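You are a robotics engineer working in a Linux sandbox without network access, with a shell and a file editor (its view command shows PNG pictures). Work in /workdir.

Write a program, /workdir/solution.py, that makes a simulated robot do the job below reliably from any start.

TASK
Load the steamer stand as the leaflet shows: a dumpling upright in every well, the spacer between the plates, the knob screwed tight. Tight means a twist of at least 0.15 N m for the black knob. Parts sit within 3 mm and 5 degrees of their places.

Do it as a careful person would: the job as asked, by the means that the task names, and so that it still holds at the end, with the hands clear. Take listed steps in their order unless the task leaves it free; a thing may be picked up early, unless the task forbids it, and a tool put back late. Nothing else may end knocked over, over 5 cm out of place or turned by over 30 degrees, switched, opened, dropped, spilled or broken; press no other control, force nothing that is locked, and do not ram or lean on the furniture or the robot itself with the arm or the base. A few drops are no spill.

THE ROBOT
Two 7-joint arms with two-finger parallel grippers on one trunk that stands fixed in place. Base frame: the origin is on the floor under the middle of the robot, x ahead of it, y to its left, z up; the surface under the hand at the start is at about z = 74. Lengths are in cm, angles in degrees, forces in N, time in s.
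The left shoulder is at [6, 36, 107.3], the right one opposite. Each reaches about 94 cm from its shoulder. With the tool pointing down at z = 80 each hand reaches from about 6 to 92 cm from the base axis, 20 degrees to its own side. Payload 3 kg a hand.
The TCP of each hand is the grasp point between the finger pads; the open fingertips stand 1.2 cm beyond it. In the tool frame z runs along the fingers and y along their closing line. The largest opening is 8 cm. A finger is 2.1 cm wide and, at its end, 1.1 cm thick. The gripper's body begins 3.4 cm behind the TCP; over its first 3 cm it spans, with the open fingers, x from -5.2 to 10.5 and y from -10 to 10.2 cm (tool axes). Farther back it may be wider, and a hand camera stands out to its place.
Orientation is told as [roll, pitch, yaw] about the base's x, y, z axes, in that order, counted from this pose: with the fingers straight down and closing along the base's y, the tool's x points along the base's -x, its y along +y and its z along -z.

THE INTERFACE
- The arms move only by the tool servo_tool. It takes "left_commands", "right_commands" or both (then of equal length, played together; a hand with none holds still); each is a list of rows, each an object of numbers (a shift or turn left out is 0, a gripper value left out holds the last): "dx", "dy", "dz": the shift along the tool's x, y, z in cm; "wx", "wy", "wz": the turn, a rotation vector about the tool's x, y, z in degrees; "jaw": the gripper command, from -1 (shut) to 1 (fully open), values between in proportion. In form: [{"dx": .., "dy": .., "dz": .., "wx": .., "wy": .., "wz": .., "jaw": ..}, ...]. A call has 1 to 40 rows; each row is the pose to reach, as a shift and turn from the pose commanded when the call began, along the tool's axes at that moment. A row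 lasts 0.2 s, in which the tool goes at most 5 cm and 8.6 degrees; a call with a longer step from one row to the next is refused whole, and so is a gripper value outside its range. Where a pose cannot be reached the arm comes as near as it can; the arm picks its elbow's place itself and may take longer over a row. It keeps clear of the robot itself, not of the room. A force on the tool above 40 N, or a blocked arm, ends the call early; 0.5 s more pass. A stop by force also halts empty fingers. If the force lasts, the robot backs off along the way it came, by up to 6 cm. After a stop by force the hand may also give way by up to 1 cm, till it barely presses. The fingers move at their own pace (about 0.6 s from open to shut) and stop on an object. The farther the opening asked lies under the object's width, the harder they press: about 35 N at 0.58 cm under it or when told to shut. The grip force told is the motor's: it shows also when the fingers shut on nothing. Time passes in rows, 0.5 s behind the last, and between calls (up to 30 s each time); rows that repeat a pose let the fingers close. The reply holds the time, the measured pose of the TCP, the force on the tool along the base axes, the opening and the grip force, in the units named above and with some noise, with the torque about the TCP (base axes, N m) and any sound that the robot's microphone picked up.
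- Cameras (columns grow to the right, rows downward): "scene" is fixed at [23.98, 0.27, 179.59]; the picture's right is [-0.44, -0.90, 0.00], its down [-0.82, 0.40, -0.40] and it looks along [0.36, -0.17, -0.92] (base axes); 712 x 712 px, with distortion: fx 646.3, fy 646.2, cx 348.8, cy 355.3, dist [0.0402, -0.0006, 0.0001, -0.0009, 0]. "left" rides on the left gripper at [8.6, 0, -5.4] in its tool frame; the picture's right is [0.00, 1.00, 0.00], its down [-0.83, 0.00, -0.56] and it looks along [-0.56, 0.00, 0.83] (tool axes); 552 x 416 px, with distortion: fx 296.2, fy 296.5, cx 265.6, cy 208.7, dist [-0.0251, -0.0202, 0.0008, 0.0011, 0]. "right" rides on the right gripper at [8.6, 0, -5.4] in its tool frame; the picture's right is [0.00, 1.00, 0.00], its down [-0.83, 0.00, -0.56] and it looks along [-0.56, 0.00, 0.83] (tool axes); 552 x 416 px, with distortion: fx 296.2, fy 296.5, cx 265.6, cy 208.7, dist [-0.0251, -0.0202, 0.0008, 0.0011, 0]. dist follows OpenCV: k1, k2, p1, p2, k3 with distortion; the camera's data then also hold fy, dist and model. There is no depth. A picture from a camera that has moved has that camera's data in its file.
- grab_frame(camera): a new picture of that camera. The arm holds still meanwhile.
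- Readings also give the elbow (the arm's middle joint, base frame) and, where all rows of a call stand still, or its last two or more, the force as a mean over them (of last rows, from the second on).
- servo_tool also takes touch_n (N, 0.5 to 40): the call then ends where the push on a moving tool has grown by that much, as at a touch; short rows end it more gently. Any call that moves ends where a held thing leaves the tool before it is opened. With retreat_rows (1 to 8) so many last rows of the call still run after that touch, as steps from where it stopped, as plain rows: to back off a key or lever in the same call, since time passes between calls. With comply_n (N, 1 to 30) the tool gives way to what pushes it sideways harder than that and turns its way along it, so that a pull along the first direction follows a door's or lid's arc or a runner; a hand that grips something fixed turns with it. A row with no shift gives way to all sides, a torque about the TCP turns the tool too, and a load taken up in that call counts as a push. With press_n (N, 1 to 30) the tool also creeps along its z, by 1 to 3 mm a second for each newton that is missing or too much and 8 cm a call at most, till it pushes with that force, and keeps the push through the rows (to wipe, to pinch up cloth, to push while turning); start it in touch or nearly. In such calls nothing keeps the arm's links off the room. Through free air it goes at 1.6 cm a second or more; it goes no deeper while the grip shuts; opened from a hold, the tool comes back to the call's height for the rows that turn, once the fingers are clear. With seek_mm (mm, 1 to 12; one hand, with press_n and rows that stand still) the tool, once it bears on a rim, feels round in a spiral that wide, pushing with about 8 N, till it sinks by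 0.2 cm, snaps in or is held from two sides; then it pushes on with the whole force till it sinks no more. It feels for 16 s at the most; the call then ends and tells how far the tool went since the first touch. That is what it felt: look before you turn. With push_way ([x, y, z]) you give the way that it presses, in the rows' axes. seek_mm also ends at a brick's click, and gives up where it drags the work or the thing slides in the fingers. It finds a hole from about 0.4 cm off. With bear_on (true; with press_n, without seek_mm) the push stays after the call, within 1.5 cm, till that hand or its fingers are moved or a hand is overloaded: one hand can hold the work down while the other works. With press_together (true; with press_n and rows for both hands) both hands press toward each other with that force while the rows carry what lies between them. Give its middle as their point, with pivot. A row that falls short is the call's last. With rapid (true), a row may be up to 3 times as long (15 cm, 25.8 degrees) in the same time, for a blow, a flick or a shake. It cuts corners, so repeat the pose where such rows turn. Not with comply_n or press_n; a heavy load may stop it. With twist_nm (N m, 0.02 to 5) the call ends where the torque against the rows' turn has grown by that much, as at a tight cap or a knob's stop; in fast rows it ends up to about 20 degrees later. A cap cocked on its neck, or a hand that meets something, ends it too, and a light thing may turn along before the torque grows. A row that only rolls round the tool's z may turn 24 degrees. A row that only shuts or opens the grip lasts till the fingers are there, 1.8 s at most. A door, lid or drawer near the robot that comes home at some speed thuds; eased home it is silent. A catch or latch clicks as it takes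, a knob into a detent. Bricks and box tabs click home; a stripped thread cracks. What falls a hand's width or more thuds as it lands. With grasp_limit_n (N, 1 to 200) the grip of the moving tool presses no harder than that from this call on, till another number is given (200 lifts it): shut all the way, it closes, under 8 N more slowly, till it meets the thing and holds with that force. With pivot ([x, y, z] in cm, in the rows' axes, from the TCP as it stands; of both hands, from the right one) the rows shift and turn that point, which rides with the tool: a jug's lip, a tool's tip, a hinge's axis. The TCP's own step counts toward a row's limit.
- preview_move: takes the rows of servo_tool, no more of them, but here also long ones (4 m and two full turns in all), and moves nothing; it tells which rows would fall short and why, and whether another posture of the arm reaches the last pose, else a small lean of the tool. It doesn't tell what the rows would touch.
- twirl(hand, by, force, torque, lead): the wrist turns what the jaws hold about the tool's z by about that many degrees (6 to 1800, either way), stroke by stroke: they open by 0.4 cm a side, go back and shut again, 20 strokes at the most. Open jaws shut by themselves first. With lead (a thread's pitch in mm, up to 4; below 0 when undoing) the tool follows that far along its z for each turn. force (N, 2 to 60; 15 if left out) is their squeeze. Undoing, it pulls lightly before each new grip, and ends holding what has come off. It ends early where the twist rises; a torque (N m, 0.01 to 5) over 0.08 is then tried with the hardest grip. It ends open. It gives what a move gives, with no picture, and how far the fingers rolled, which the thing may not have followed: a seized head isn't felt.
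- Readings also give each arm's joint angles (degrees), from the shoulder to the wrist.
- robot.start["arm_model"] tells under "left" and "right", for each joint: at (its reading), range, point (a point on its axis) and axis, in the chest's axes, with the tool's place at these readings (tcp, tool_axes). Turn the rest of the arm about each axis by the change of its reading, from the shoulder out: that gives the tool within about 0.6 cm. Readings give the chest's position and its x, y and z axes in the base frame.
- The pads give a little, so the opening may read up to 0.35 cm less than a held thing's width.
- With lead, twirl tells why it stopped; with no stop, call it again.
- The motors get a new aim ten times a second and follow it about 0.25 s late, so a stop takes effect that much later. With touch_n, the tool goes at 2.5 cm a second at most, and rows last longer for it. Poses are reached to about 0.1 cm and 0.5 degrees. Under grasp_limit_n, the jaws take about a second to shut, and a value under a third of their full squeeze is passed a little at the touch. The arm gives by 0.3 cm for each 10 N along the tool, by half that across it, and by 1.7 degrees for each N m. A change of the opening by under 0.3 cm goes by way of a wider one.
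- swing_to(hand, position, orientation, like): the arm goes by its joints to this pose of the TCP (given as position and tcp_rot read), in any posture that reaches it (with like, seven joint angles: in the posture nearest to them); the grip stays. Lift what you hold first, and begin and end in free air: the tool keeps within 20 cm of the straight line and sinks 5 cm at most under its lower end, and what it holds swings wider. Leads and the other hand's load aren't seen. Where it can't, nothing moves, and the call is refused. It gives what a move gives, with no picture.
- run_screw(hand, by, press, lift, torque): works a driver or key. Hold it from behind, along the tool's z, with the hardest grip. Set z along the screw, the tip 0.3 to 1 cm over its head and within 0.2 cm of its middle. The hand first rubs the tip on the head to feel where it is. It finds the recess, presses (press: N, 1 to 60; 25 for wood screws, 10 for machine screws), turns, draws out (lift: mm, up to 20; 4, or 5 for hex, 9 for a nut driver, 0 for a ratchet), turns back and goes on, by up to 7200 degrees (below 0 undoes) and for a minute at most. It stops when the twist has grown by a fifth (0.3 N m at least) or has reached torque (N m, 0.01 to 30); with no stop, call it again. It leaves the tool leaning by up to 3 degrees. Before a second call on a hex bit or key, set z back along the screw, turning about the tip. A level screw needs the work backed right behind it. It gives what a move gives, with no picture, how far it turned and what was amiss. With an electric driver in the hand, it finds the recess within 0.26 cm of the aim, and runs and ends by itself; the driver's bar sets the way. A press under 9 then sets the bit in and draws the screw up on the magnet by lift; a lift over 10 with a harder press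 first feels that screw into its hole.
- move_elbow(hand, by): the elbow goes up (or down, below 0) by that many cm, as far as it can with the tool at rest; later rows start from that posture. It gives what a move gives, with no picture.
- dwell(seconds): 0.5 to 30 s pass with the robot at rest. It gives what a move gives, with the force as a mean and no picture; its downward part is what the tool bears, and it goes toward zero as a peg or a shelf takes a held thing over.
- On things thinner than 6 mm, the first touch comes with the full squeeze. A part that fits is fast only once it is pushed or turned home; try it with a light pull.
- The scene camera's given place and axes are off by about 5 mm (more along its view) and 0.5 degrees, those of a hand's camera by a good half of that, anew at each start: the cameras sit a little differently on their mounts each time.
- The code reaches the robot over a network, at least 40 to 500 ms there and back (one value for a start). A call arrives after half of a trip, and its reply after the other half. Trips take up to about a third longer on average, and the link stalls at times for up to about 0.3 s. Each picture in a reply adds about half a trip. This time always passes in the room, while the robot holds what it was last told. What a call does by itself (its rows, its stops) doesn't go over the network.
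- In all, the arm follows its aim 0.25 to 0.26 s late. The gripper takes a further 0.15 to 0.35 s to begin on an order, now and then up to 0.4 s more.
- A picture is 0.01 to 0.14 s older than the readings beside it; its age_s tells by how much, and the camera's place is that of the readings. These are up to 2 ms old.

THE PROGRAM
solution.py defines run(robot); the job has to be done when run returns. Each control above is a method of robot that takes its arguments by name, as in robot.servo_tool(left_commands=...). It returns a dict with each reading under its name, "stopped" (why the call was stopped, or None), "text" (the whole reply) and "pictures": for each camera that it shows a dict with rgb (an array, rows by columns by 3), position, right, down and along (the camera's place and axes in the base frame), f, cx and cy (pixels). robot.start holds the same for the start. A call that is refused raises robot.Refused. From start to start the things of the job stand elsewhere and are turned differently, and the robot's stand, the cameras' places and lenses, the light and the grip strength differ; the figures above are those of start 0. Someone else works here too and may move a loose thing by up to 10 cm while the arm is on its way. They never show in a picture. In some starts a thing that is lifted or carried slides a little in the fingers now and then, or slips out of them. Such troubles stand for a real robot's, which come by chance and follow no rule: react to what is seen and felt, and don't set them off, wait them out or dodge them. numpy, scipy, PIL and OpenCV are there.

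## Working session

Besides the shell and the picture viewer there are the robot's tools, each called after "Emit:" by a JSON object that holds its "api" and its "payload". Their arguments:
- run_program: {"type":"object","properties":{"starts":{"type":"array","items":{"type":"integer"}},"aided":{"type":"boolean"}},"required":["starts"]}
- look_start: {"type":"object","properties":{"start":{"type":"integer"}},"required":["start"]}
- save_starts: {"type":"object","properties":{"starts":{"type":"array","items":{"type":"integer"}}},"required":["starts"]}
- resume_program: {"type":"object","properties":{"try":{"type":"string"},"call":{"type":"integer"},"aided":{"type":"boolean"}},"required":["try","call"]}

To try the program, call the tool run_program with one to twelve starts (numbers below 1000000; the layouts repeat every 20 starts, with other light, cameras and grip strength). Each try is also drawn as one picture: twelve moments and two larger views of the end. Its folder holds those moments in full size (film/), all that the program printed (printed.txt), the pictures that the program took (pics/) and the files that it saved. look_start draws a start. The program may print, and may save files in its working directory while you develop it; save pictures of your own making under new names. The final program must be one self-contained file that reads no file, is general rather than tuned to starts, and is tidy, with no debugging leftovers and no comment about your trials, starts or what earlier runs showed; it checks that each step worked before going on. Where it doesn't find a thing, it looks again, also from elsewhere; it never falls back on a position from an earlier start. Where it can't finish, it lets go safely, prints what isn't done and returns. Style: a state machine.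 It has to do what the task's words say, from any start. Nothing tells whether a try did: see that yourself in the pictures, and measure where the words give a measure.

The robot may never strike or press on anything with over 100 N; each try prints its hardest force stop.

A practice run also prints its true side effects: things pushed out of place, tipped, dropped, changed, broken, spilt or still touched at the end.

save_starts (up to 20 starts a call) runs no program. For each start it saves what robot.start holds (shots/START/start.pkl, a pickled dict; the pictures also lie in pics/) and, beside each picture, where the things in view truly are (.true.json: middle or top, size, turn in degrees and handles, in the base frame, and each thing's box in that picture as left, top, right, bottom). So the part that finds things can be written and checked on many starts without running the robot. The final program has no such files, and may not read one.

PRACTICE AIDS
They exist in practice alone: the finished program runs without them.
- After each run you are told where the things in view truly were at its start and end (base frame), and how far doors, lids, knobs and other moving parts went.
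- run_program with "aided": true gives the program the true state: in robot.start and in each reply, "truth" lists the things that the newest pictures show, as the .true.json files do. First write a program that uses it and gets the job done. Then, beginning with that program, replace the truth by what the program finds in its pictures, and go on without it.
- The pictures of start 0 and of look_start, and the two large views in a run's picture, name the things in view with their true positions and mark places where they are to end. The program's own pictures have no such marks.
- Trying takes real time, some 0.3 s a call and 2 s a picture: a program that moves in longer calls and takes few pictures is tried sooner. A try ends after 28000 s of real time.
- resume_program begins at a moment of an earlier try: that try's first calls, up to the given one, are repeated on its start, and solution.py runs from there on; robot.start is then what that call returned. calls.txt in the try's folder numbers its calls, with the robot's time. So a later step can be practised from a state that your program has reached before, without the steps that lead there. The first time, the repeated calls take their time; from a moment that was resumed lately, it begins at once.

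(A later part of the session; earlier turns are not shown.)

```bash
cd /workdir; cat src/p2_vision.py
```

```text
# ---------------------------------------------------------------- vision

CELL = 0.25
OPPONENT = np.array([[1, -1, 0], [0, 1, -1], [1 / 3, 1 / 3, 1 / 3]], np.float32).T
# Log red/green and green/blue ratios, counted from those of the wooden board.
HUES = {'wood': (0, 0), 'grey': (-0.29, -0.23), 'leaf': (-0.6, 0.33), 'sheen': (-0.47, 0.03),
        'brass': (0.05, 0.62), 'blue': (-0.75, -0.55)}
MOUNT_SLACK = (0.3, 0.3, 0.5, 0.3, 0.3, 0.3)
ON_BOARD = (1, 1, 0, 0, 0, 0)


def grid(middle, half_x, half_y):
    xs, ys = np.arange(-half_x, half_x, CELL), np.arange(-half_y, half_y, CELL)
    return np.stack(np.meshgrid(xs + middle[0], ys + middle[1], indexing='ij'), -1)


def ring_mean(mask, inner, outer):
    """The share of a ring round each cell of a grid that the mask covers."""
    cells = int(outer / CELL)
    distance = np.hypot(*np.ogrid[-cells:cells + 1, -cells:cells + 1]) * CELL
    kernel = ((distance >= inner) & (distance <= outer)).astype(np.float32)
    return cv2.filter2D(mask.astype(np.float32), -1, kernel / kernel.sum(), borderType=cv2.BORDER_CONSTANT)


class View:
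    """A hand camera's picture. The mount is the shift and turn by which the camera sits off its given place."""

    def __init__(self, picture, mount, wood, opening, loaded):
        u, _, vt = np.linalg.svd(np.c_[picture['right'], picture['down'], picture['along']])
        self.lens, self.mount, self.wood = picture, mount, wood
        self.place, self.axes = np.array(picture['position']), u @ vt
        self.rgb = cv2.GaussianBlur(picture['rgb'].astype(np.float32), (0, 0), 0.7) + 4
        self.opening, self.loaded = opening, loaded

    def project(self, points, mount=None):
        mount = self.mount if mount is None else mount
        seen = (points - self.place) @ self.axes - mount[:3]
        seen = seen @ Rotation.from_rotvec(mount[3:], degrees=True).as_matrix()
        x, y = (seen[:, :2] / np.maximum(seen[:, 2:], 0.1)).T
        k1, k2, p1, p2 = self.lens['dist'][:4]
        rr = np.minimum(x * x + y * y, 1.6)
        gain = 1 + k1 * rr + k2 * rr * rr
        return np.c_[(x * gain + 2 * p1 * x * y + p2 * (rr + 2 * x * x)) * self.lens['f'] + self.lens['cx'],
                     (y * gain + 2 * p2 * x * y + p1 * (rr + 2 * y * y)) * self.lens['fy'] + self.lens['cy']]

    def scale(self, kind, pose):
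        """Pixels per cm at a part."""
        return self.lens['f'] / np.linalg.norm(pose[:3] + UP * kind.waist - self.place)

    def shows(self, pixels):
        """Which pixels lie in the picture and are hidden neither by the fingers nor by their load."""
        rows, columns = self.rgb.shape[:2]
        u, v = pixels.T
        aside, down = abs(u - self.lens['cx']) / self.lens['f'], (v - self.lens['cy']) / self.lens['fy']
        hidden = (down > 0.24) & (aside > 0.042 * self.opening - 0.02)
        if self.loaded:
            hidden |= (down > 0.1) & (aside < 0.25)
        return (u > 3) & (u < columns - 4) & (v > 3) & (v < rows - 4) & ~hidden

    def sample(self, pixels):
        return cv2.remap(self.rgb, pixels.astype(np.float32), None, cv2.INTER_LINEAR,
                         borderMode=cv2.BORDER_REPLICATE)

    def tones(self, cells, height):
        """Hue and brightness of a level grid's cells, and which of them are in view."""
        pixels = self.project(np.c_[cells.reshape(-1, 2), np.full(cells.size // 2, height)])
        rgb = cv2.GaussianBlur(self.sample(pixels.reshape(cells.shape)), (0, 0), 0.6)
        return np.log(rgb) @ OPPONENT, self.shows(pixels).reshape(cells.shape[:2])

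    def wood_tone(self, cells, height):
        tones, seen = self.tones(cells, height)
        brown = tones[seen & (tones[..., 0] > 0.18) & (tones[..., 1] > 0.08)]
        if len(brown) < 1000:
            raise Setback('the board is not in view')
        tone = np.median(brown, 0)
        for _ in range(5):
            tone = np.median(brown[np.linalg.norm(brown[:, :2] - tone[:2], axis=1) < 0.12], 0)
        return tone

    def colours(self, cells, height):
        tones, seen = self.tones(cells, height)
        tones = tones - self.wood
        nearest = np.argmin([np.hypot(tones[..., 0] - a, tones[..., 1] - b) for a, b in HUES.values()], axis=0)
        masks = {name: seen & (nearest == k) for k, name in enumerate(HUES)}
        dark = tones[..., 2] < -0.15
        return dict(masks, seen=seen, dark=masks['grey'] & dark, pale=masks['grey'] & ~dark,
                    ground=masks['wood'] | masks['leaf'] | masks['sheen'])

    def spots(self, kind, cells, height):
        """Where something of this kind's colour and size may stand at that height: (score, place), best first."""
        masks = self.colours(cells, height + kind.waist)
        large = kind.radius > 3
        inside = (0.6 * kind.radius * large, 0.94 * kind.radius)
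        around = (kind.radius + 0.3, kind.radius + 1.6) if large else (kind.radius + 0.7, kind.radius + 1.7)
        score = (ring_mean(masks[kind.colour], *inside) / np.maximum(ring_mean(masks['seen'], *inside), 0.6)
                 * ring_mean(masks['ground'], *around) / np.maximum(ring_mean(masks['seen'], *around), 0.5))
        score = cv2.GaussianBlur(score, (0, 0), 1)
        peaks = (score > 0.45) & (score == ndimage.maximum_filter(score, int(2 * kind.radius / CELL)))
        found = [(score[i, j], np.r_[cells[i, j], height]) for i, j in zip(*np.nonzero(peaks))]
        return sorted(found, key=lambda spot: -spot[0])

    def roundness(self, middles):
        """How much of a dumpling's round outline shows about each of these middles."""
        tones = np.log(self.rgb) @ OPPONENT * np.float32([2, 2, 1])
        slopes = cv2.Sobel(tones, -1, 1, 0, scale=1 / 8) + 1j * cv2.Sobel(tones, -1, 0, 1, scale=1 / 8)
        grain = (slopes ** 2).sum(2) / ((abs(slopes) ** 2).sum(2) + 0.03 ** 2)
        rays = middles - self.place
        across = np.cross(rays, self.axes[:, 1])
        across, along = (way / np.linalg.norm(way, axis=1, keepdims=True) for way in (across, np.cross(rays, across)))
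        centres, angles, total = self.project(middles), range(0, 360, 12), 0
        # A well's hollow is shaded in rings all through, so an inner ring counts against.
        for radius, weight in ((1.8, 1), (1.4, -0.5)):
            for x, y, _ in map(heading, angles):
                pixels = self.project(middles + radius * (x * across + y * along))
                found = ndimage.map_coordinates(grain, pixels.T[::-1], order=1)
                total += weight * self.shows(pixels) * (found * np.exp(-2j * np.angle((pixels - centres) @ [1, 1j]))).real
        return total / len(angles)

    def outline(self, shape, pose, mount):
        """Points of the shape on its pieces' outlines in view: points, pixels, normals, the pieces' sizes."""
        found = []
        for piece in shape:
            pixels = self.project(placed(piece, pose), mount)
            hull = cv2.convexHull(pixels.astype(np.float32), returnPoints=False)[:, 0]
            sides = np.linalg.norm(pixels[hull] - pixels[np.roll(hull, 1)], axis=1)
            length, count = max(sides.sum(), 1e-3), int(np.clip(sides.sum() / 5, 8, 90))
            marks = (np.arange(count) + 0.5) * length / count
            here, ahead, behind = (
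                np.array([np.interp(marks + shift, np.cumsum(sides), column, period=length)
                          for column in np.c_[piece, pixels][hull].T]).T for shift in (0, 1, -1))
            normals = (ahead - behind)[:, [4, 3]] * [1, -1]
            normals /= np.maximum(np.linalg.norm(normals, axis=1, keepdims=True), 1e-9)
            found.append(np.c_[here, normals, np.full(count, length / 7)])
        found = np.vstack(found)
        found = found[self.shows(found[:, 3:5])]
        return found[:, :3], found[:, 3:5], found[:, 5:7], found[:, 7]

    def edges(self, pixels, normals, reach):
        """The clearest edge within reach along each normal: its pixel and a weight from 0 to 1."""
        limit = np.ceil(reach.max()) + 1
        steps = np.arange(-limit, limit + 0.1, 0.5)
        tones = self.sample(pixels[:, None] + normals[:, None] * steps[:, None])
        tones = tones @ OPPONENT / tones.mean((1, 2), keepdims=True)
        slope = np.linalg.norm((tones[:, 2:] - tones[:, :-2]) * [2, 2, 1], axis=2)
        before, peak, after = slope[:, :-2], slope[:, 1:-1], slope[:, 2:]
        away = steps[2:-2] / reach[:, None]
        merit = peak * (1 - 0.6 * away ** 2) * ((peak >= before) & (peak >= after) & (abs(away) <= 1))
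        best = np.arange(len(pixels)), merit.argmax(1)
        offset = steps[2:-2][best[1]] + 0.25 * (before - after)[best] / np.minimum((before - 2 * peak + after)[best], -1e-6)
        found = merit[best] > 0
        return pixels + normals * (offset * found)[:, None], np.clip(peak[best] / 0.08 - 0.15, 0, 1) * found


def fit(views, shape, pose, slack, reaches, mount_slack=(0,) * 6):
    """Draws a shape's outlines onto the edges in the views.

    The slacks tell how far pose and mount may be off, 0 fixing a value; the reaches, in pixels, how
    far edges are sought in each round. Returns pose, mount and the share of the outline that lies on
    edges in the worst view.
    """
    prior, state = np.r_[pose, np.zeros(6)], np.r_[pose, views[0].mount]
    slack = np.r_[slack, mount_slack].astype(float)
    free = slack > 0
    nudges = np.diag(slack)[free]

    def misses(marks, values):
        return [((view.project(placed(points, values[:6]), values[6:]) - edge) * normals).sum(1)
                for view, points, normals, edge, _ in marks]

    for reach in reaches:
        marks = []
        for view in views:
            points, pixels, normals, size = view.outline(shape, state[:6], state[6:])
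            if len(points) < 8:
                return state[:6], state[6:], 0.0
            marks.append((view, points, normals, *view.edges(pixels, normals, np.clip(size, 1.5, reach))))
        weight = np.concatenate([mark[4] for mark in marks])
        miss = np.concatenate(misses(marks, state))
        slopes = np.array([np.concatenate(misses(marks, state + nudge / 100)) - miss for nudge in nudges]).T * 100
        step = np.zeros(len(nudges))
        for _ in range(8):
            trusted = slopes.T * weight / (1 + ((miss + slopes @ step) * 5 / reach) ** 2)
            step = -np.linalg.solve(trusted @ slopes + 0.3 * np.eye(len(step)),
                                    trusted @ miss + 0.3 * (state - prior)[free] / slack[free])
        state = state + step @ nudges
    score = min(np.mean((abs(miss) < 0.6 * reaches[-1]) & (mark[4] > 0.2))
                for miss, mark in zip(misses(marks, state), marks))
    return state[:6], state[6:], score


def measure(view, kind, pose, slack=ON_BOARD, doubt=0.8):
    """A part's pose and the fit's score, from a guess that is good to about `doubt` cm."""
    scale = view.scale(kind, pose)
    fine = max(2.0, 0.13 * scale) if kind.radius < 3 else 2.0
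    reaches = (max(doubt * scale, fine), max(doubt * scale / 2, fine), fine, fine)
    if kind is not PLATE:
        pose, _, score = fit([view], kind.shape, pose, slack, reaches)
        return pose, score
    pose, _, rim = fit([view], kind.shape[:1], pose, slack, reaches)
    turnable = np.maximum(slack, [0, 0, 0, 10, 0, 0])
    tries = [fit([view], WELLS + VENTS, pose + [0, 0, 0, turn, 0, 0], (0, 0, 0, 10, 0, 0), (6, 3, 2))
             for turn in (0, *range(-60, 60, 8))]
    pose, _, score = fit([view], kind.shape, max(tries, key=lambda t: t[2])[0], turnable, (3, 2, 2))
    return pose, min(rim, score + 0.2)


def misfit(views, kind, pose):
    """How far, as a root mean square in cm, a part's outlines lie from the edges in the views."""
    squares = []
    for view in views:
        scale = view.scale(kind, pose)
        _, pixels, normals, _ = view.outline(kind.shape, pose, view.mount)
        if len(pixels) < 8:
            return np.inf
        edges, weights = view.edges(pixels, normals, np.full(len(pixels), max(0.5 * scale, 3)))
        misses = np.minimum(abs(((edges - pixels) * normals).sum(1)) / scale, 0.4)
        squares.append(np.mean(np.where(weights > 0.2, misses, 0.4) ** 2))
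    return np.sqrt(np.mean(squares))


def toppled(views, kind, place):
    """The part as it lies, if it fits the views clearly better lying than standing; else None."""
    reaches = (10, 6, 4)
    standing = fit(views, kind.shape[:1], upright(place), ON_BOARD, reaches + (4,))[0]
    limit, found = 0.85 * min(misfit(views, form, standing) for form in (kind, kind.lying(0))), None
    for form in map(kind.lying, kind.rests):
        for yaw in range(0, 360, 30):
            pose = fit(views, form.shape, upright(standing, yaw), (1, 1, 0, 30, 0, 0), reaches)[0]
            if misfit(views, form, pose) < limit:
                limit, found = misfit(views, form, pose), Part(form, pose)
    return found


def search(view, part, slack):
    """The pose of a stand or plate, sought round where it was and where its colour shows; else None."""
    spots = view.spots(part.kind, grid(part.pose, 20, 20), part.pose[2])[:1]
    middles = [part.pose[:3]] + [place for _, place in spots if span(place, part.pose) < 14]
    for shift in [0] + [size * heading(angle) for size in (1.5, 3) for angle in range(0, 360, 45)]:
        for middle in middles:
            pose, score = measure(view, part.kind, upright(middle + shift, part.pose[3]), slack)
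            if score > 0.6:
                return pose
    return None


def dumplings_about(views, plate, level):
    """The round things on a plate and on the board next to it: (score, place on what bears them), best first."""
    cells = grid(plate, 12, 12).reshape(-1, 2)
    out = np.linalg.norm(cells - plate[:2], axis=1)
    places = np.c_[cells, np.where(out < PLATE.radius + 0.3, plate[2] + WELL_FLOOR, level)][out > 2.6]
    scores = np.max([np.mean([view.roundness(places + UP * height) for view in views], axis=0)
                     for height in (1.4, 1.9, 2.4)], axis=0)
    found = []
    while scores.max() > 0.22:
        found.append((scores.max(), places[scores.argmax()]))
        scores[np.linalg.norm(places[:, :2] - found[-1][1][:2], axis=1) < 3.1] = 0
    return found


def find_board(views, cells, height):
    """The corners of the rectangle that best covers the leaf and the board's wood, which is redder than the table's."""
    evidence, counts = 0, 0
    for view in views:
        tones, seen = view.tones(cells, height)
        red, yellow, _ = np.moveaxis(tones - view.wood, 2, 0)
        likeness = np.clip(red - yellow + 0.08, 0, 0.13) * (np.hypot(red, yellow) < 0.2)
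        evidence += np.where(view.colours(cells, height)['leaf'], 0.13, likeness) * seen
        counts += seen
    evidence, options = (evidence / np.maximum(counts, 1))[::2, ::2], []
    for angle in range(-90, 90, 2):
        corners = cv2.boxPoints(((0, 0), BOARD_SIZE, angle))
        kernel = cv2.fillConvexPoly(np.zeros((201, 201)), np.int32(np.round(corners[:, ::-1] / (2 * CELL))) + 100, 1)
        cover = cv2.filter2D(evidence, -1, kernel / kernel.sum(), borderType=cv2.BORDER_CONSTANT)
        options.append((cover.max(), corners + cells[::2, ::2].reshape(-1, 2)[cover.argmax()]))
    return np.float32(max(options, key=lambda option: option[0])[1])
```

```bash
cd /workdir; cat src/p3_arm.py
```

```text
# ---------------------------------------------------------------- the arms

class Arm:
    """One arm with its gripper and camera. Moves are counted from the measured pose."""

    def __init__(self, robot, readings, name):
        self.robot, self.readings, self.name = robot, readings, name
        self.side = 1 if name == 'left' else -1
        joint = robot.start['arm_model'][name]['point'][0]
        self.shoulder = np.array(readings['chest position']) + np.array(joint) @ np.array(readings['chest axes'])
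        self.mount = np.zeros(6)
        self.wood = None
        self.load = None

    def read(self, key):
        return self.readings[f'{self.name}_{key}']

    @property
    def position(self):
        return np.array(self.read('position'))

    @property
    def axes(self):
        roll, tilt, yaw = self.read('tcp_rot')
        return attitude(yaw, tilt, roll)

    @property
    def tilt(self):
        return self.read('tcp_rot')[1]

    @property
    def yaw(self):
        """The yaw, counted on past half a turn as far as the wrist is wound."""
        wound = self.outward(self.position) + self.side * self.read('joint angles')[6]
        return wound + wrap(self.read('tcp_rot')[2] - wound)

    @property
    def twisted(self):
        """Whether shoulder and upper arm are wound against each other, which costs reach."""
        return abs(self.read('joint angles')[2]) > 55

    def outward(self, place):
        return bearing(place[:3] - self.shoulder)

    def yaws(self, place):
        """The yaws that the wrist can take over a place, in rising order."""
        return np.sort(self.outward(place) + self.side * np.arange(-170, 101, 10))

    def stretch(self, position, axes):
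        """How far the wrist is from the shoulder with the tool in this pose."""
        wrist = position - 20.7 * axes[:, 2] - self.shoulder
        along = wrist @ axes[:, 2]
        return np.hypot(along, np.sqrt(max(wrist @ wrist - along ** 2, 0)) - 8.8)

    def within_reach(self, position, axes, limit=STRETCH_LIMIT):
        while self.stretch(position, axes) > limit and span(position, self.shoulder) > 30:
            position = position - 0.2 * heading(self.outward(position))
        return position

    def servo(self, rows, **options):
        """Plays rows; tells whether they were stopped."""
        reply = self.robot.servo_tool(**{f'{self.name}_commands': rows}, **options)
        self.readings.update(reply)
        if self.load and ('left the tool' in (reply['stopped'] or '') or self.read('finger_force') < 1.5
                          or self.read('opening') < self.load.width - 0.7):
            kind, self.load = self.load, None
            raise Setback(f'the {kind.name} slipped out of the fingers')
        return bool(reply['stopped'])

    def follow(self, path, **options):
        position, axes = self.position, self.axes
        steps = [np.r_[(goal - position) @ axes, Rotation.from_matrix(axes.T @ turn).as_rotvec(degrees=True)]
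                 for goal, turn in path]
        return self.servo([dict(zip(('dx', 'dy', 'dz', 'wx', 'wy', 'wz'), map(float, step))) for step in steps],
                          **options)

    def go(self, position, yaw=None, tilt=None, step=4.0, **options):
        """Moves through free air, on a line that is drawn in toward the shoulder where it is out of reach."""
        start, start_turn = self.position, np.array([self.yaw, self.tilt])
        turn = np.array([self.yaw if yaw is None else yaw, self.tilt if tilt is None else tilt]) - start_turn
        count = int(max(1, np.ceil(np.linalg.norm(position - start) / step), np.ceil(np.linalg.norm(turn) / 7)))
        path = []
        for share in np.minimum(np.arange(1, count + 3) / count, 1):
            axes = attitude(*start_turn + share * turn)
            path.append((self.within_reach(start + share * (position - start), axes, STRETCH_LIMIT + 0.5), axes))
        for part in np.array_split(np.arange(len(path)), np.ceil(len(path) / 22)):
            if self.follow([path[k] for k in part], **options) or np.linalg.norm(self.position - path[part[-1]][0]) > 2:
                raise Setback(f'the {self.name} hand did not get through: {self.readings["stopped"]}')

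    def untwist(self):
        with suppress(self.robot.Refused):
            self.readings.update(self.robot.swing_to(
                hand=self.name, position=self.read('position'), orientation=self.read('tcp_rot'),
                like=NEUTRAL_POSTURE + [self.read('joint angles')[6]]))

    def settle(self, goal, offset=(0, 0, 0), tolerance=0.06):
        """Brings a point of the tool frame to a goal nearby, closer than one move does."""
        for _ in range(4):
            error = goal - self.position - self.axes @ offset
            if np.hypot(*error[:2]) < tolerance and abs(error[2]) < 0.15:
                return
            count = int(np.ceil(np.linalg.norm(error) / 0.5))
            self.follow([(self.position + 0.85 * error * min(k / count, 1), self.axes) for k in range(1, count + 2)],
                        touch_n=8)
        if np.linalg.norm(goal - self.position - self.axes @ offset) > 0.4:
            raise Setback(f'the {self.name} hand does not come to its place')

    def slide(self, rise, step, **options):
        """Moves straight up or down; tells whether it was stopped on the way."""
        count = int(np.clip(np.ceil(abs(rise) / step), 1, 40))
        return self.follow([(self.position + UP * rise * k / count, self.axes) for k in range(1, count + 1)], **options)

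    def seek(self):
        """Presses down lightly and feels round until the load drops in."""
        self.servo([{}] * 3, press_n=3, seek_mm=6, push_way=(-UP @ self.axes).tolist())

    def roll(self, angle, pace=22, wait=0, **options):
        """Turns about the tool's axis, clockwise from above, after some still rows; tells whether it was stopped."""
        count = int(max(1, np.ceil(abs(angle) / pace)))
        shares = np.clip(np.arange(1 - wait, count + 3) / count, 0, 1)
        return self.servo([{'wz': float(angle * share)} for share in shares], **options)

    def open(self, width):
        self.load = None
        if abs(self.read('opening') - width) > 0.2:
            self.servo([{'jaw': width / 4 - 1}])

    def grip(self, kind):
        self.servo([{'jaw': -1}], grasp_limit_n=kind.squeeze)
        if abs(self.read('opening') - kind.width) > 0.45:
            self.open(kind.gape)
            raise Setback(f'the fingers did not close on the {kind.name}')
        self.load = kind

    def look(self):
        picture = self.robot.grab_frame(camera=self.name)['pictures'][self.name]
        return View(picture, self.mount, self.wood, self.read('opening'), self.load not in (None, PLATE))


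def hand_boxes(opening):
    """Fingers, palm, marker, camera bracket and wrist as boxes in the tool frame: lower and upper corners."""
    gap = opening / 2
    boxes = np.array([[-1.05, gap, -1.0, 1.05, gap + 1.3, 1.2], [-1.05, -gap - 1.3, -1.0, 1.05, -gap, 1.2],
                      [-1.3, gap, -3.4, 1.3, gap + 3, -1.0], [-1.3, -gap - 3, -3.4, 1.3, -gap, -1.0],
                      [-3.2, -10.2, -11, 3.2, 10.2, -3.37], [-5.2, -2, -11, -3, 2, -4.5],
                      [3, -2.2, -11, 4.4, 2.2, -5.9], [3, -0.7, -11, 10.5, 0.7, -7],
                      [7.5, -1.4, -11, 10.5, 1.4, -3.4], [-5.5, -5.5, -30, 5.5, 5.5, -9.5]])
    return boxes[:, :3], boxes[:, 3:]


def strain(arm, position, yaw, tilt, opening, obstacles):
    """How awkward a pose of the hand is; infinite where it is out of reach or touches an obstacle."""
    axes = attitude(yaw, tilt)
    stretch = max(arm.stretch(position, axes), arm.stretch(position + 6 * UP, axes))
    lower, upper = hand_boxes(opening)
    near = obstacles[np.linalg.norm(obstacles[:, :3] - position, axis=1) < 36]
    middles = ((near[:, :3] - position) @ axes)[:, None]
    gaps = np.linalg.norm(np.maximum(np.maximum(lower - middles, middles - upper), 0), axis=2) - near[:, 3:]
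    gap = gaps.min(initial=3.0)
    lean = -axes[:, 2] * FLAT
    inward, across = max(-lean @ heading(arm.outward(position)), 0), max(-arm.side * lean[1], 0)
    if stretch > STRETCH_LIMIT or gap < 0.25 or inward > 0.38:
        return np.inf
    wound = abs(arm.side * (yaw - arm.outward(position)) + 20)
    return max(1 / gap - 0.7, 0) + 0.2 * max(stretch - 66, 0) + 0.3 * (wound / 140) ** 2 + 0.6 * (inward + across)
```

```bash
cd /workdir; sed -n 1,380p src/p4_job.py
```

```text
# ---------------------------------------------------------------- the job

SURVEY_STATIONS = ((0, 26), (12, 26), (-10, 26), (4, 19), (4, 36))  # ahead of the middle, to the hand's side
# Yaw from the outward direction, tilt, and the stand's place ahead of and beside the hand.
CALIBRATION_VIEWS = ((0, 0, 0, 0), (-80, 0, 4, -8), (-80, 22, -5, 8), (0, -10, 12, 0), (80, 22, -5, -8), (80, 0, 4, 8))
ON_ROD = (1, 1, 0.1, 0, 1, 1)
LOOSELY_ON_ROD = (1, 1, 1, 0, 3, 3)
ALONG_ROD = (0.1, 0.1, 1, 0, 0, 0)


class Job:
    """The state machine: each state is a method that checks its own outcome and returns the next state."""

    def __init__(self, robot):
        readings = dict(robot.start)
        self.left, self.right = self.arms = Arm(robot, readings, 'left'), Arm(robot, readings, 'right')
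        self.level = TABLE_GUESS
        self.stand = None     # its place on the board
        self.tiers = []       # the yaws of the plates on it
        self.filled = set()   # (tier, well) of the dumplings in it
        self.spacer_on = self.knob_on = self.tight = False
        self.goes = 0         # at tightening
        self.loose = []       # the parts that are still on the board
        self.suspect = None   # a part that may be lying on its side
        self.scenery = None   # spheres on the outline of whatever else stands on the table
        self.board = None     # its corners
        self.origin = None    # where the carried part can be put back
        self.offset = None    # of the carried part's underside, in the tool frame
        self.turn = None      # of the carried part, from the hand's yaw
        self.tilt = None      # of the hand when the carried part is upright
        self.setbacks = 0
        self.interrupted = None

    # ------------------------------------------------------------ what is where

    def top(self):
        """The uppermost of stand and plates."""
        if not self.tiers:
            return Part(STAND, upright(self.stand))
        return Part(PLATE, upright(self.stand + UP * TIER_SEATS[len(self.tiers) - 1], self.tiers[-1]))

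    def well(self, tier, well):
        return self.stand + WELL_CIRCLE * heading(self.tiers[tier] + 120 * well) + UP * (TIER_SEATS[tier] + WELL_FLOOR)

    def wanted(self):
        return {PLATE: 2 - len(self.tiers), KNOB: 1 - self.knob_on, SPACER: 1 - self.spacer_on,
                DUMPLING: 6 - len(self.filled)}

    def on_board(self, kind):
        return [part for part in self.loose if part.kind is kind]

    def obstacles(self, place):
        """Spheres for all that the hand must keep clear of while it works on a part at this place."""
        parts = self.loose + [Part(DUMPLING, self.well(*well)) for well in self.filled]
        parts += [Part(PLATE, self.stand + UP * seat) for seat in TIER_SEATS[:len(self.tiers)]]
        if span(place, self.stand) > 1.2:
            parts += [Part(STAND, self.stand)] + [Part(SPACER, self.stand + UP * SPACER_SEAT)] * self.spacer_on
            parts += [Part(KNOB, self.stand + UP * KNOB_SEAT)] * self.knob_on
        bodies = [self.scenery]
        for part in parts:
            if np.linalg.norm(part.pose[:3] - place[:3]) > 1.5:
                bears = part.kind is PLATE and span(place, part.pose) < PLATE.radius + 0.4 and 0.2 < place[2] - part.pose[2] < 1.5
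                bodies.append(part.body()[-1:] if bears else part.body())
        return np.vstack(bodies)

    def margin(self, place):
        """How far a place is inside the board's edge."""
        return cv2.pointPolygonTest(self.board, (float(place[0]), float(place[1])), True)

    def free_spots(self, part, rooms, arms, reach):
        """Places on the board within reach of these arms that have room round them, the nearest to the part first."""
        others = [other for other in self.loose + [self.top()] if span(other.pose, part.pose) > 1.5 or other.kind.name != part.kind.name]
        cells = grid(part.pose, 30, 40)[::3, ::3].reshape(-1, 2)
        for room in rooms:
            for cell in cells[np.argsort(np.linalg.norm(cells - part.pose[:2], axis=1))]:
                if (self.margin(cell) > 6.5 and all(span(cell, arm.shoulder) < reach for arm in arms)
                        and all(span(cell, other.pose) > other.kind.radius + room for other in others)):
                    yield np.r_[cell, self.level]

    # ------------------------------------------------------------ looking

    def look_over_table(self):
        """Finds the stand and the parts still to be loaded, from as many places as that takes."""
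        middle = 55 if self.stand is None else self.stand[0] - 3
        cells, views = grid((middle + 12, 0), 42, 68), []
        for ahead, aside in SURVEY_STATIONS:
            for arm in self.arms:
                arm.open(8)
                arm.go(np.array([middle + ahead, arm.side * aside, self.level + 38]), 0, 10)
                views.append(arm.look())
                if arm.wood is None:
                    arm.wood = views[-1].wood = views[-1].wood_tone(cells, self.level)
            if self.scenery is None:
                self.board = find_board(views, cells, self.level)
            complete = self.take_stock(views, cells)
            if complete and (self.scenery is not None or len(views) > 2):
                break
        for arm in self.arms:
            self.park(arm)
        if self.stand is None:
            raise Setback('the stand is not in view')
        if self.scenery is None:
            self.map_scenery(views, cells)

    def take_stock(self, views, cells):
        """Takes the best spots of each kind for the parts; tells whether all are there."""
        def spots(kind, height):
            found = sorted((spot for view in views for spot in view.spots(kind, cells, height)), key=lambda spot: -spot[0])
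            return [place for score, place in found if score > 0.6 and self.margin(place) > -1]

        top = self.top() if self.tiers else Part(STAND, UP * self.level)
        places = [place for place in spots(top.kind, top.pose[2]) if not self.tiers or span(place, self.stand) < 12]
        if places and (not self.tiers or span(places[0], self.stand) > 5):
            self.stand = places[0] * FLAT + UP * self.level
        elif self.stand is None:
            return False
        self.loose = []
        for kind, count in self.wanted().items():
            for place in spots(kind, self.level) if count else ():
                apart = all(span(place, part.pose) > kind.radius + part.kind.radius - 1
                            for part in self.loose + [self.top()])
                if apart and len(self.on_board(kind)) < count:
                    self.loose.append(Part(kind, upright(place)))
        return bool(places) and len(self.loose) == sum(self.wanted().values())

    def map_scenery(self, views, cells):
        """Whatever stands on the table besides the parts counts as a tall obstacle."""
        masks = [view.colours(cells, self.level) for view in views]
        seen, ground, blue = (np.any([mask[name] for mask in masks], axis=0) for name in ('seen', 'ground', 'blue'))
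        table = cv2.fillConvexPoly(np.zeros(ground.shape, np.uint8), cv2.convexHull(cv2.findNonZero(np.uint8(ground))), 1)
        other = ring_mean(seen & ~ground & (blue | (table > 0)), 0, 1.25) > 0.95
        for part in self.loose + [self.top()]:
            other &= np.linalg.norm(cells - part.pose[:2], axis=2) > part.kind.radius + 2
        outlines = cv2.findContours(np.uint8(other), cv2.RETR_EXTERNAL, cv2.CHAIN_APPROX_NONE)[0]
        self.scenery = np.array([[*cells[row, column], self.level + height, 2.2]
                                 for outline in outlines if len(outline) > 40
                                 for column, row in outline[::8, 0] for height in range(1, 27, 3)]).reshape(-1, 4)

    def sight(self, arm, part):
        """Measures a part on the board that was only spotted from afar."""
        view, kind = arm.look(), part.kind
        spots = view.spots(kind, grid(part.pose, kind.radius + 5, kind.radius + 5), self.level)
        guesses = [place for _, place in spots if span(place, part.pose) < 2.5] + [part.pose]
        pose, score = max((measure(view, kind, upright(guess)) for guess in guesses), key=lambda found: found[1])
        if score < 0.38:
            raise Setback(f'the {kind.name} is not where it was')
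        part.pose, part.views = pose, [view]

    def sight_stack(self, view):
        """Measures the stand's place and its top plate's yaw; returns how far it is from where it was thought to be."""
        top = self.top()
        pose = search(view, top, ON_ROD if self.tiers else ON_BOARD)
        if pose is None and len(self.on_board(PLATE)) < self.wanted()[PLATE]:
            pose = search(view, Part(PLATE, upright(self.stand + UP * TIER_SEATS[len(self.tiers)])), ON_ROD)
            if pose is not None:
                self.tiers.append(pose[3])
        if pose is None:
            raise Setback('the stand is not where it was')
        self.stand = pose[:3] * FLAT + UP * self.level
        if self.tiers:
            self.tiers[-1] += wrap(pose[3] - self.tiers[-1], 120)
        return span(pose, top.pose)

    def circle(self, arm, place, back=0, tilt=0):
        """Views of a place from three sides."""
        self.use(arm).open(8)
        views = []
        for yaw in arm.outward(place) + np.array([-80, 0, 80]):
            self.travel(arm, place[:3] - back * heading(yaw), yaw, tilt, extra=0.4 * (place[2] - self.level) - 1)
            views.append(arm.look())
        return views

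    def view_stack(self, arm):
        """Looks down on the stand, from another side after each setback, until it is at rest; returns that view."""
        self.use(arm)
        for _ in range(5):
            yaw = arm.yaw if span(arm.position, self.stand) < 7 else arm.outward(self.stand) + wrap(45 * self.setbacks, 135)
            self.travel(arm, self.stand + heading(yaw), yaw, 10, extra=3 * len(self.tiers))
            view = arm.look()
            if self.sight_stack(view) < 0.2:
                return view
        raise Setback('the stand does not come to rest')

    def sits_on_rod(self, view, kind, seat):
        pose, score = measure(view, kind, upright(self.stand + UP * seat), ALONG_ROD)
        return bool(score > 0.68 and abs(pose[2] - self.level - seat) < 0.5)

    def watch_stand(self, watcher, before=None):
        """The stand's pose as the other hand sees it, which must be where it was before."""
        top = self.top()
        pose, score = measure(watcher.look(), top.kind, top.pose)
        if score < 0.4 or span(pose, top.pose) > 0.6 or (before is not None and span(pose, before) > 0.15):
            raise Setback('the stand has moved')
        return pose

    def plate_in_hand(self, arm, offset, turn):
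        """Measures the carried plate, given about how it is held; returns its offset and turn in the tool frame."""
        angles = Rotation.from_matrix(arm.axes @ turn).as_euler('zyx', degrees=True)
        pose, score = measure(arm.look(), PLATE, np.r_[arm.position + arm.axes @ offset, angles], LOOSELY_ON_ROD)
        if score < 0.5:
            raise Setback('the plate has slid in the fingers')
        return (pose[:3] - arm.position) @ arm.axes, arm.axes.T @ turn_of(pose).as_matrix()

    # ------------------------------------------------------------ moving

    def rise(self, arm):
        if arm.position[2] < self.level + TRAVEL - 1:
            arm.go(arm.position * FLAT + UP * (self.level + TRAVEL), step=2.5)

    def travel(self, arm, place, yaw, tilt, extra=0.0):
        """Goes over a place, high enough to carry anything over the stand."""
        self.rise(arm)
        place = place[:3] * FLAT + UP * self.level
        arm.go(place + UP * (TRAVEL + extra), yaw, tilt, step=3 if arm.load else 4)
        if arm.twisted and not arm.load:
            arm.go(place + UP * PARKED)
            arm.untwist()
            arm.go(place + UP * (TRAVEL + extra), yaw, tilt)

    def park(self, arm):
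        place = arm.shoulder * FLAT + [53, arm.side * 15, self.level + PARKED]
        if np.linalg.norm(arm.position - place) > 2:
            self.rise(arm)
            arm.go(place, 0, 0)
        if arm.twisted:
            arm.untwist()

    def other(self, arm):
        return self.right if arm is self.left else self.left

    def use(self, arm):
        """Takes the other arm out of this one's way."""
        self.park(self.other(arm))
        return arm

    def arm_for(self, part):
        return self.left if part.pose[1] > self.stand[1] else self.right

    def grip_point(self, kind, place, yaw, tilt):
        return place[:3] + UP * kind.grip_height(tilt) + heading(yaw) * 0.2 * (tilt == ROD_TILT)

    def strains(self, arm, kind, place, tilt, yaws):
        obstacles = self.obstacles(place)
        return np.array([strain(arm, self.grip_point(kind, place, yaw, tilt), yaw, tilt, kind.gape, obstacles)
                         for yaw in yaws])

    def plan(self, arm, part, goal, tilts):
        """The yaw to take a part with and a tilt that also serves at the goal, or None. The goal may name a yaw."""
        best, least = None, np.inf
        here, there = arm.yaws(part.pose), arm.yaws(goal)
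        turns = there - here[:, None]
        detours = abs(turns) / 1000
        if self.setbacks:  # each new attempt favours another side
            detours += 0.15 * np.cos(np.radians(here[:, None] + 100 * self.setbacks))
        if len(goal) > 3:
            detours[abs(wrap(part.pose[3] + turns - goal[3], 120)) > 5] = np.inf
        for rank, tilt in enumerate(tilts):
            total = self.strains(arm, part.kind, part.pose, tilt, here) + 0.08 * rank
            total += (self.strains(arm, part.kind, goal, tilt, there) + detours).min(axis=1)
            if total.min() < least:
                best, least = (here[total.argmin()], tilt), total.min()
        return best

    def best_yaw(self, arm, goal, yaws=None):
        """The yaw to put the carried part down with."""
        yaws = arm.yaws(goal) if yaws is None else yaws
        if len(goal) > 3:
            yaws = yaws[abs(wrap(yaws + self.turn - goal[3], 120)) < 6.5]
        total = self.strains(arm, arm.load, goal, self.tilt, yaws) + abs(yaws - arm.yaw) / 1000
        if not np.isfinite(total).any():
            raise Setback(f'the hand has no room to put the {arm.load.name} in its place')
        return yaws[total.argmin()]

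    def aim(self, goal, yaw):
        """Where the TCP is when the carried part stands at the goal."""
        return goal[:3] - attitude(yaw, self.tilt) @ self.offset

    def load_place(self, arm):
        return arm.position + arm.axes @ self.offset

    def load_height(self, arm):
        return self.load_place(arm)[2] - self.level

    # ------------------------------------------------------------ handling

    def hover(self, arm, part, yaw, tilt):
        arm.open(part.kind.gape)
        if span(arm.position, part.pose) > 2 or abs(arm.tilt - tilt) + abs(arm.yaw - yaw) > 5:
            self.travel(arm, part.pose, yaw, tilt)
        arm.go(self.grip_point(part.kind, part.pose, yaw, tilt) + 5 * UP, yaw, tilt, step=2.5)

    def straddle(self, arm, part, yaw, tilt):
        point = self.grip_point(part.kind, part.pose, yaw, tilt)
        arm.go(point, yaw, tilt, step=1, touch_n=5)
        arm.settle(point, tolerance=0.1)

    def close_on(self, arm, part, tilt):
        arm.grip(part.kind)
        self.origin, self.turn, self.tilt = part.pose[:3], part.pose[3] - arm.yaw, tilt
        self.offset = (part.pose[:3] - arm.position) @ arm.axes * [1, 0, 1]
        self.loose = [other for other in self.loose if span(other.pose, part.pose) > 1.5]

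    def grasp(self, arm, part, yaw, tilt):
        """Closes the fingers on a measured part, looking twice on the way down that it stays put and stands upright."""
        kind = part.kind
        slack = ON_ROD if kind is PLATE and span(part.pose, self.stand) < 1 else ON_BOARD
        self.hover(arm, part, yaw, tilt)
        above = arm.look()
        pose, score = measure(above, kind, part.pose, slack)
        if score < 0.33 or span(pose, part.pose) > 0.8:
            raise Setback(f'the {kind.name} has moved')
        part.pose = pose
        self.straddle(arm, part, yaw, tilt)
        close = arm.look()
        if kind.rests and toppled(part.views + [above, close], kind, pose):
            self.suspect = part
            raise Setback(f'the {kind.name} does not stand upright')
        again, score = measure(close, kind, pose, slack)
        if score < 0.3 or span(again, pose) > 0.6:
            raise Setback(f'the {kind.name} is not between the fingers')
        self.close_on(arm, part, tilt)

    def grip_in_place(self, arm, part, tilts):
        grip = self.plan(arm, part, part.pose[:3], tilts)
        if not grip:
            raise Setback(f'the hand cannot get at the {part.kind.name}')
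        return grip

    def take(self, arm, part, goal, tilts):
        """Measures a part on the board and grasps it so that it can go to the goal; tells whether there is a way."""
        grip = self.plan(arm, part, goal[:3], tilts)
        if grip:
            self.use(arm).open(part.kind.gape)
            self.travel(arm, part.pose, grip[0], min(grip[1], 15))
            self.sight(arm, part)
            grip = self.plan(arm, part, goal, tilts)
        if grip:
            self.grasp(arm, part, *grip)
        return bool(grip)

    def fetch(self, kind, goal, tilts):
        """Takes the handiest part of this kind and returns the arm. Where none is handy, one is first moved."""
        parts = sorted(self.on_board(kind),
                       key=lambda part: span(part.pose, self.arm_for(part).shoulder if kind is PLATE else self.stand))
        for part in parts:
            if self.take(self.arm_for(part), part, goal, tilts):
                return self.arm_for(part)
        part = first(parts, f'no {kind.name} is in view')
        arm = self.arm_for(part)
        spot = first(self.free_spots(part, [max(kind.radius + 2, 7), kind.radius + 2], [arm], 66), f'no place is free for the {kind.name}')
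        self.shift(arm, part, upright(spot, part.pose[3] + 40) if kind is PLATE else spot)
        raise Setback(f'the {kind.name} had to be brought to a better place first')

    def shift(self, arm, part, spot):
        """Moves a part to another place on the board."""
        if not self.take(arm, part, spot, part.kind.tilts):
            raise Setback(f'the hand cannot get at the {part.kind.name}')
        self.set_down(arm, spot)

    def set_down(self, arm, spot):
        if arm.load is STAND:
            arm.slide(0.7 if span(spot, self.origin) < 6 else 4.5, 0.7)
            arm.go(self.aim(spot, arm.yaw) * FLAT + UP * arm.position[2], step=1)
            self.stand = spot
        else:
            yaw = self.best_yaw(arm, spot)
            self.travel(arm, self.aim(spot, yaw), yaw, self.tilt)
            arm.go(self.aim(spot, yaw) + 3 * UP, step=2, touch_n=6)
        self.lower_and_let_go(arm, spot[2])

    def lower_and_let_go(self, arm, height):
        arm.slide(height - self.load_place(arm)[2] - 0.8, 0.2, touch_n=2)
        self.let_go(arm)

    def let_go(self, arm):
        arm.open(arm.load.gape)
        self.rise(arm)
```

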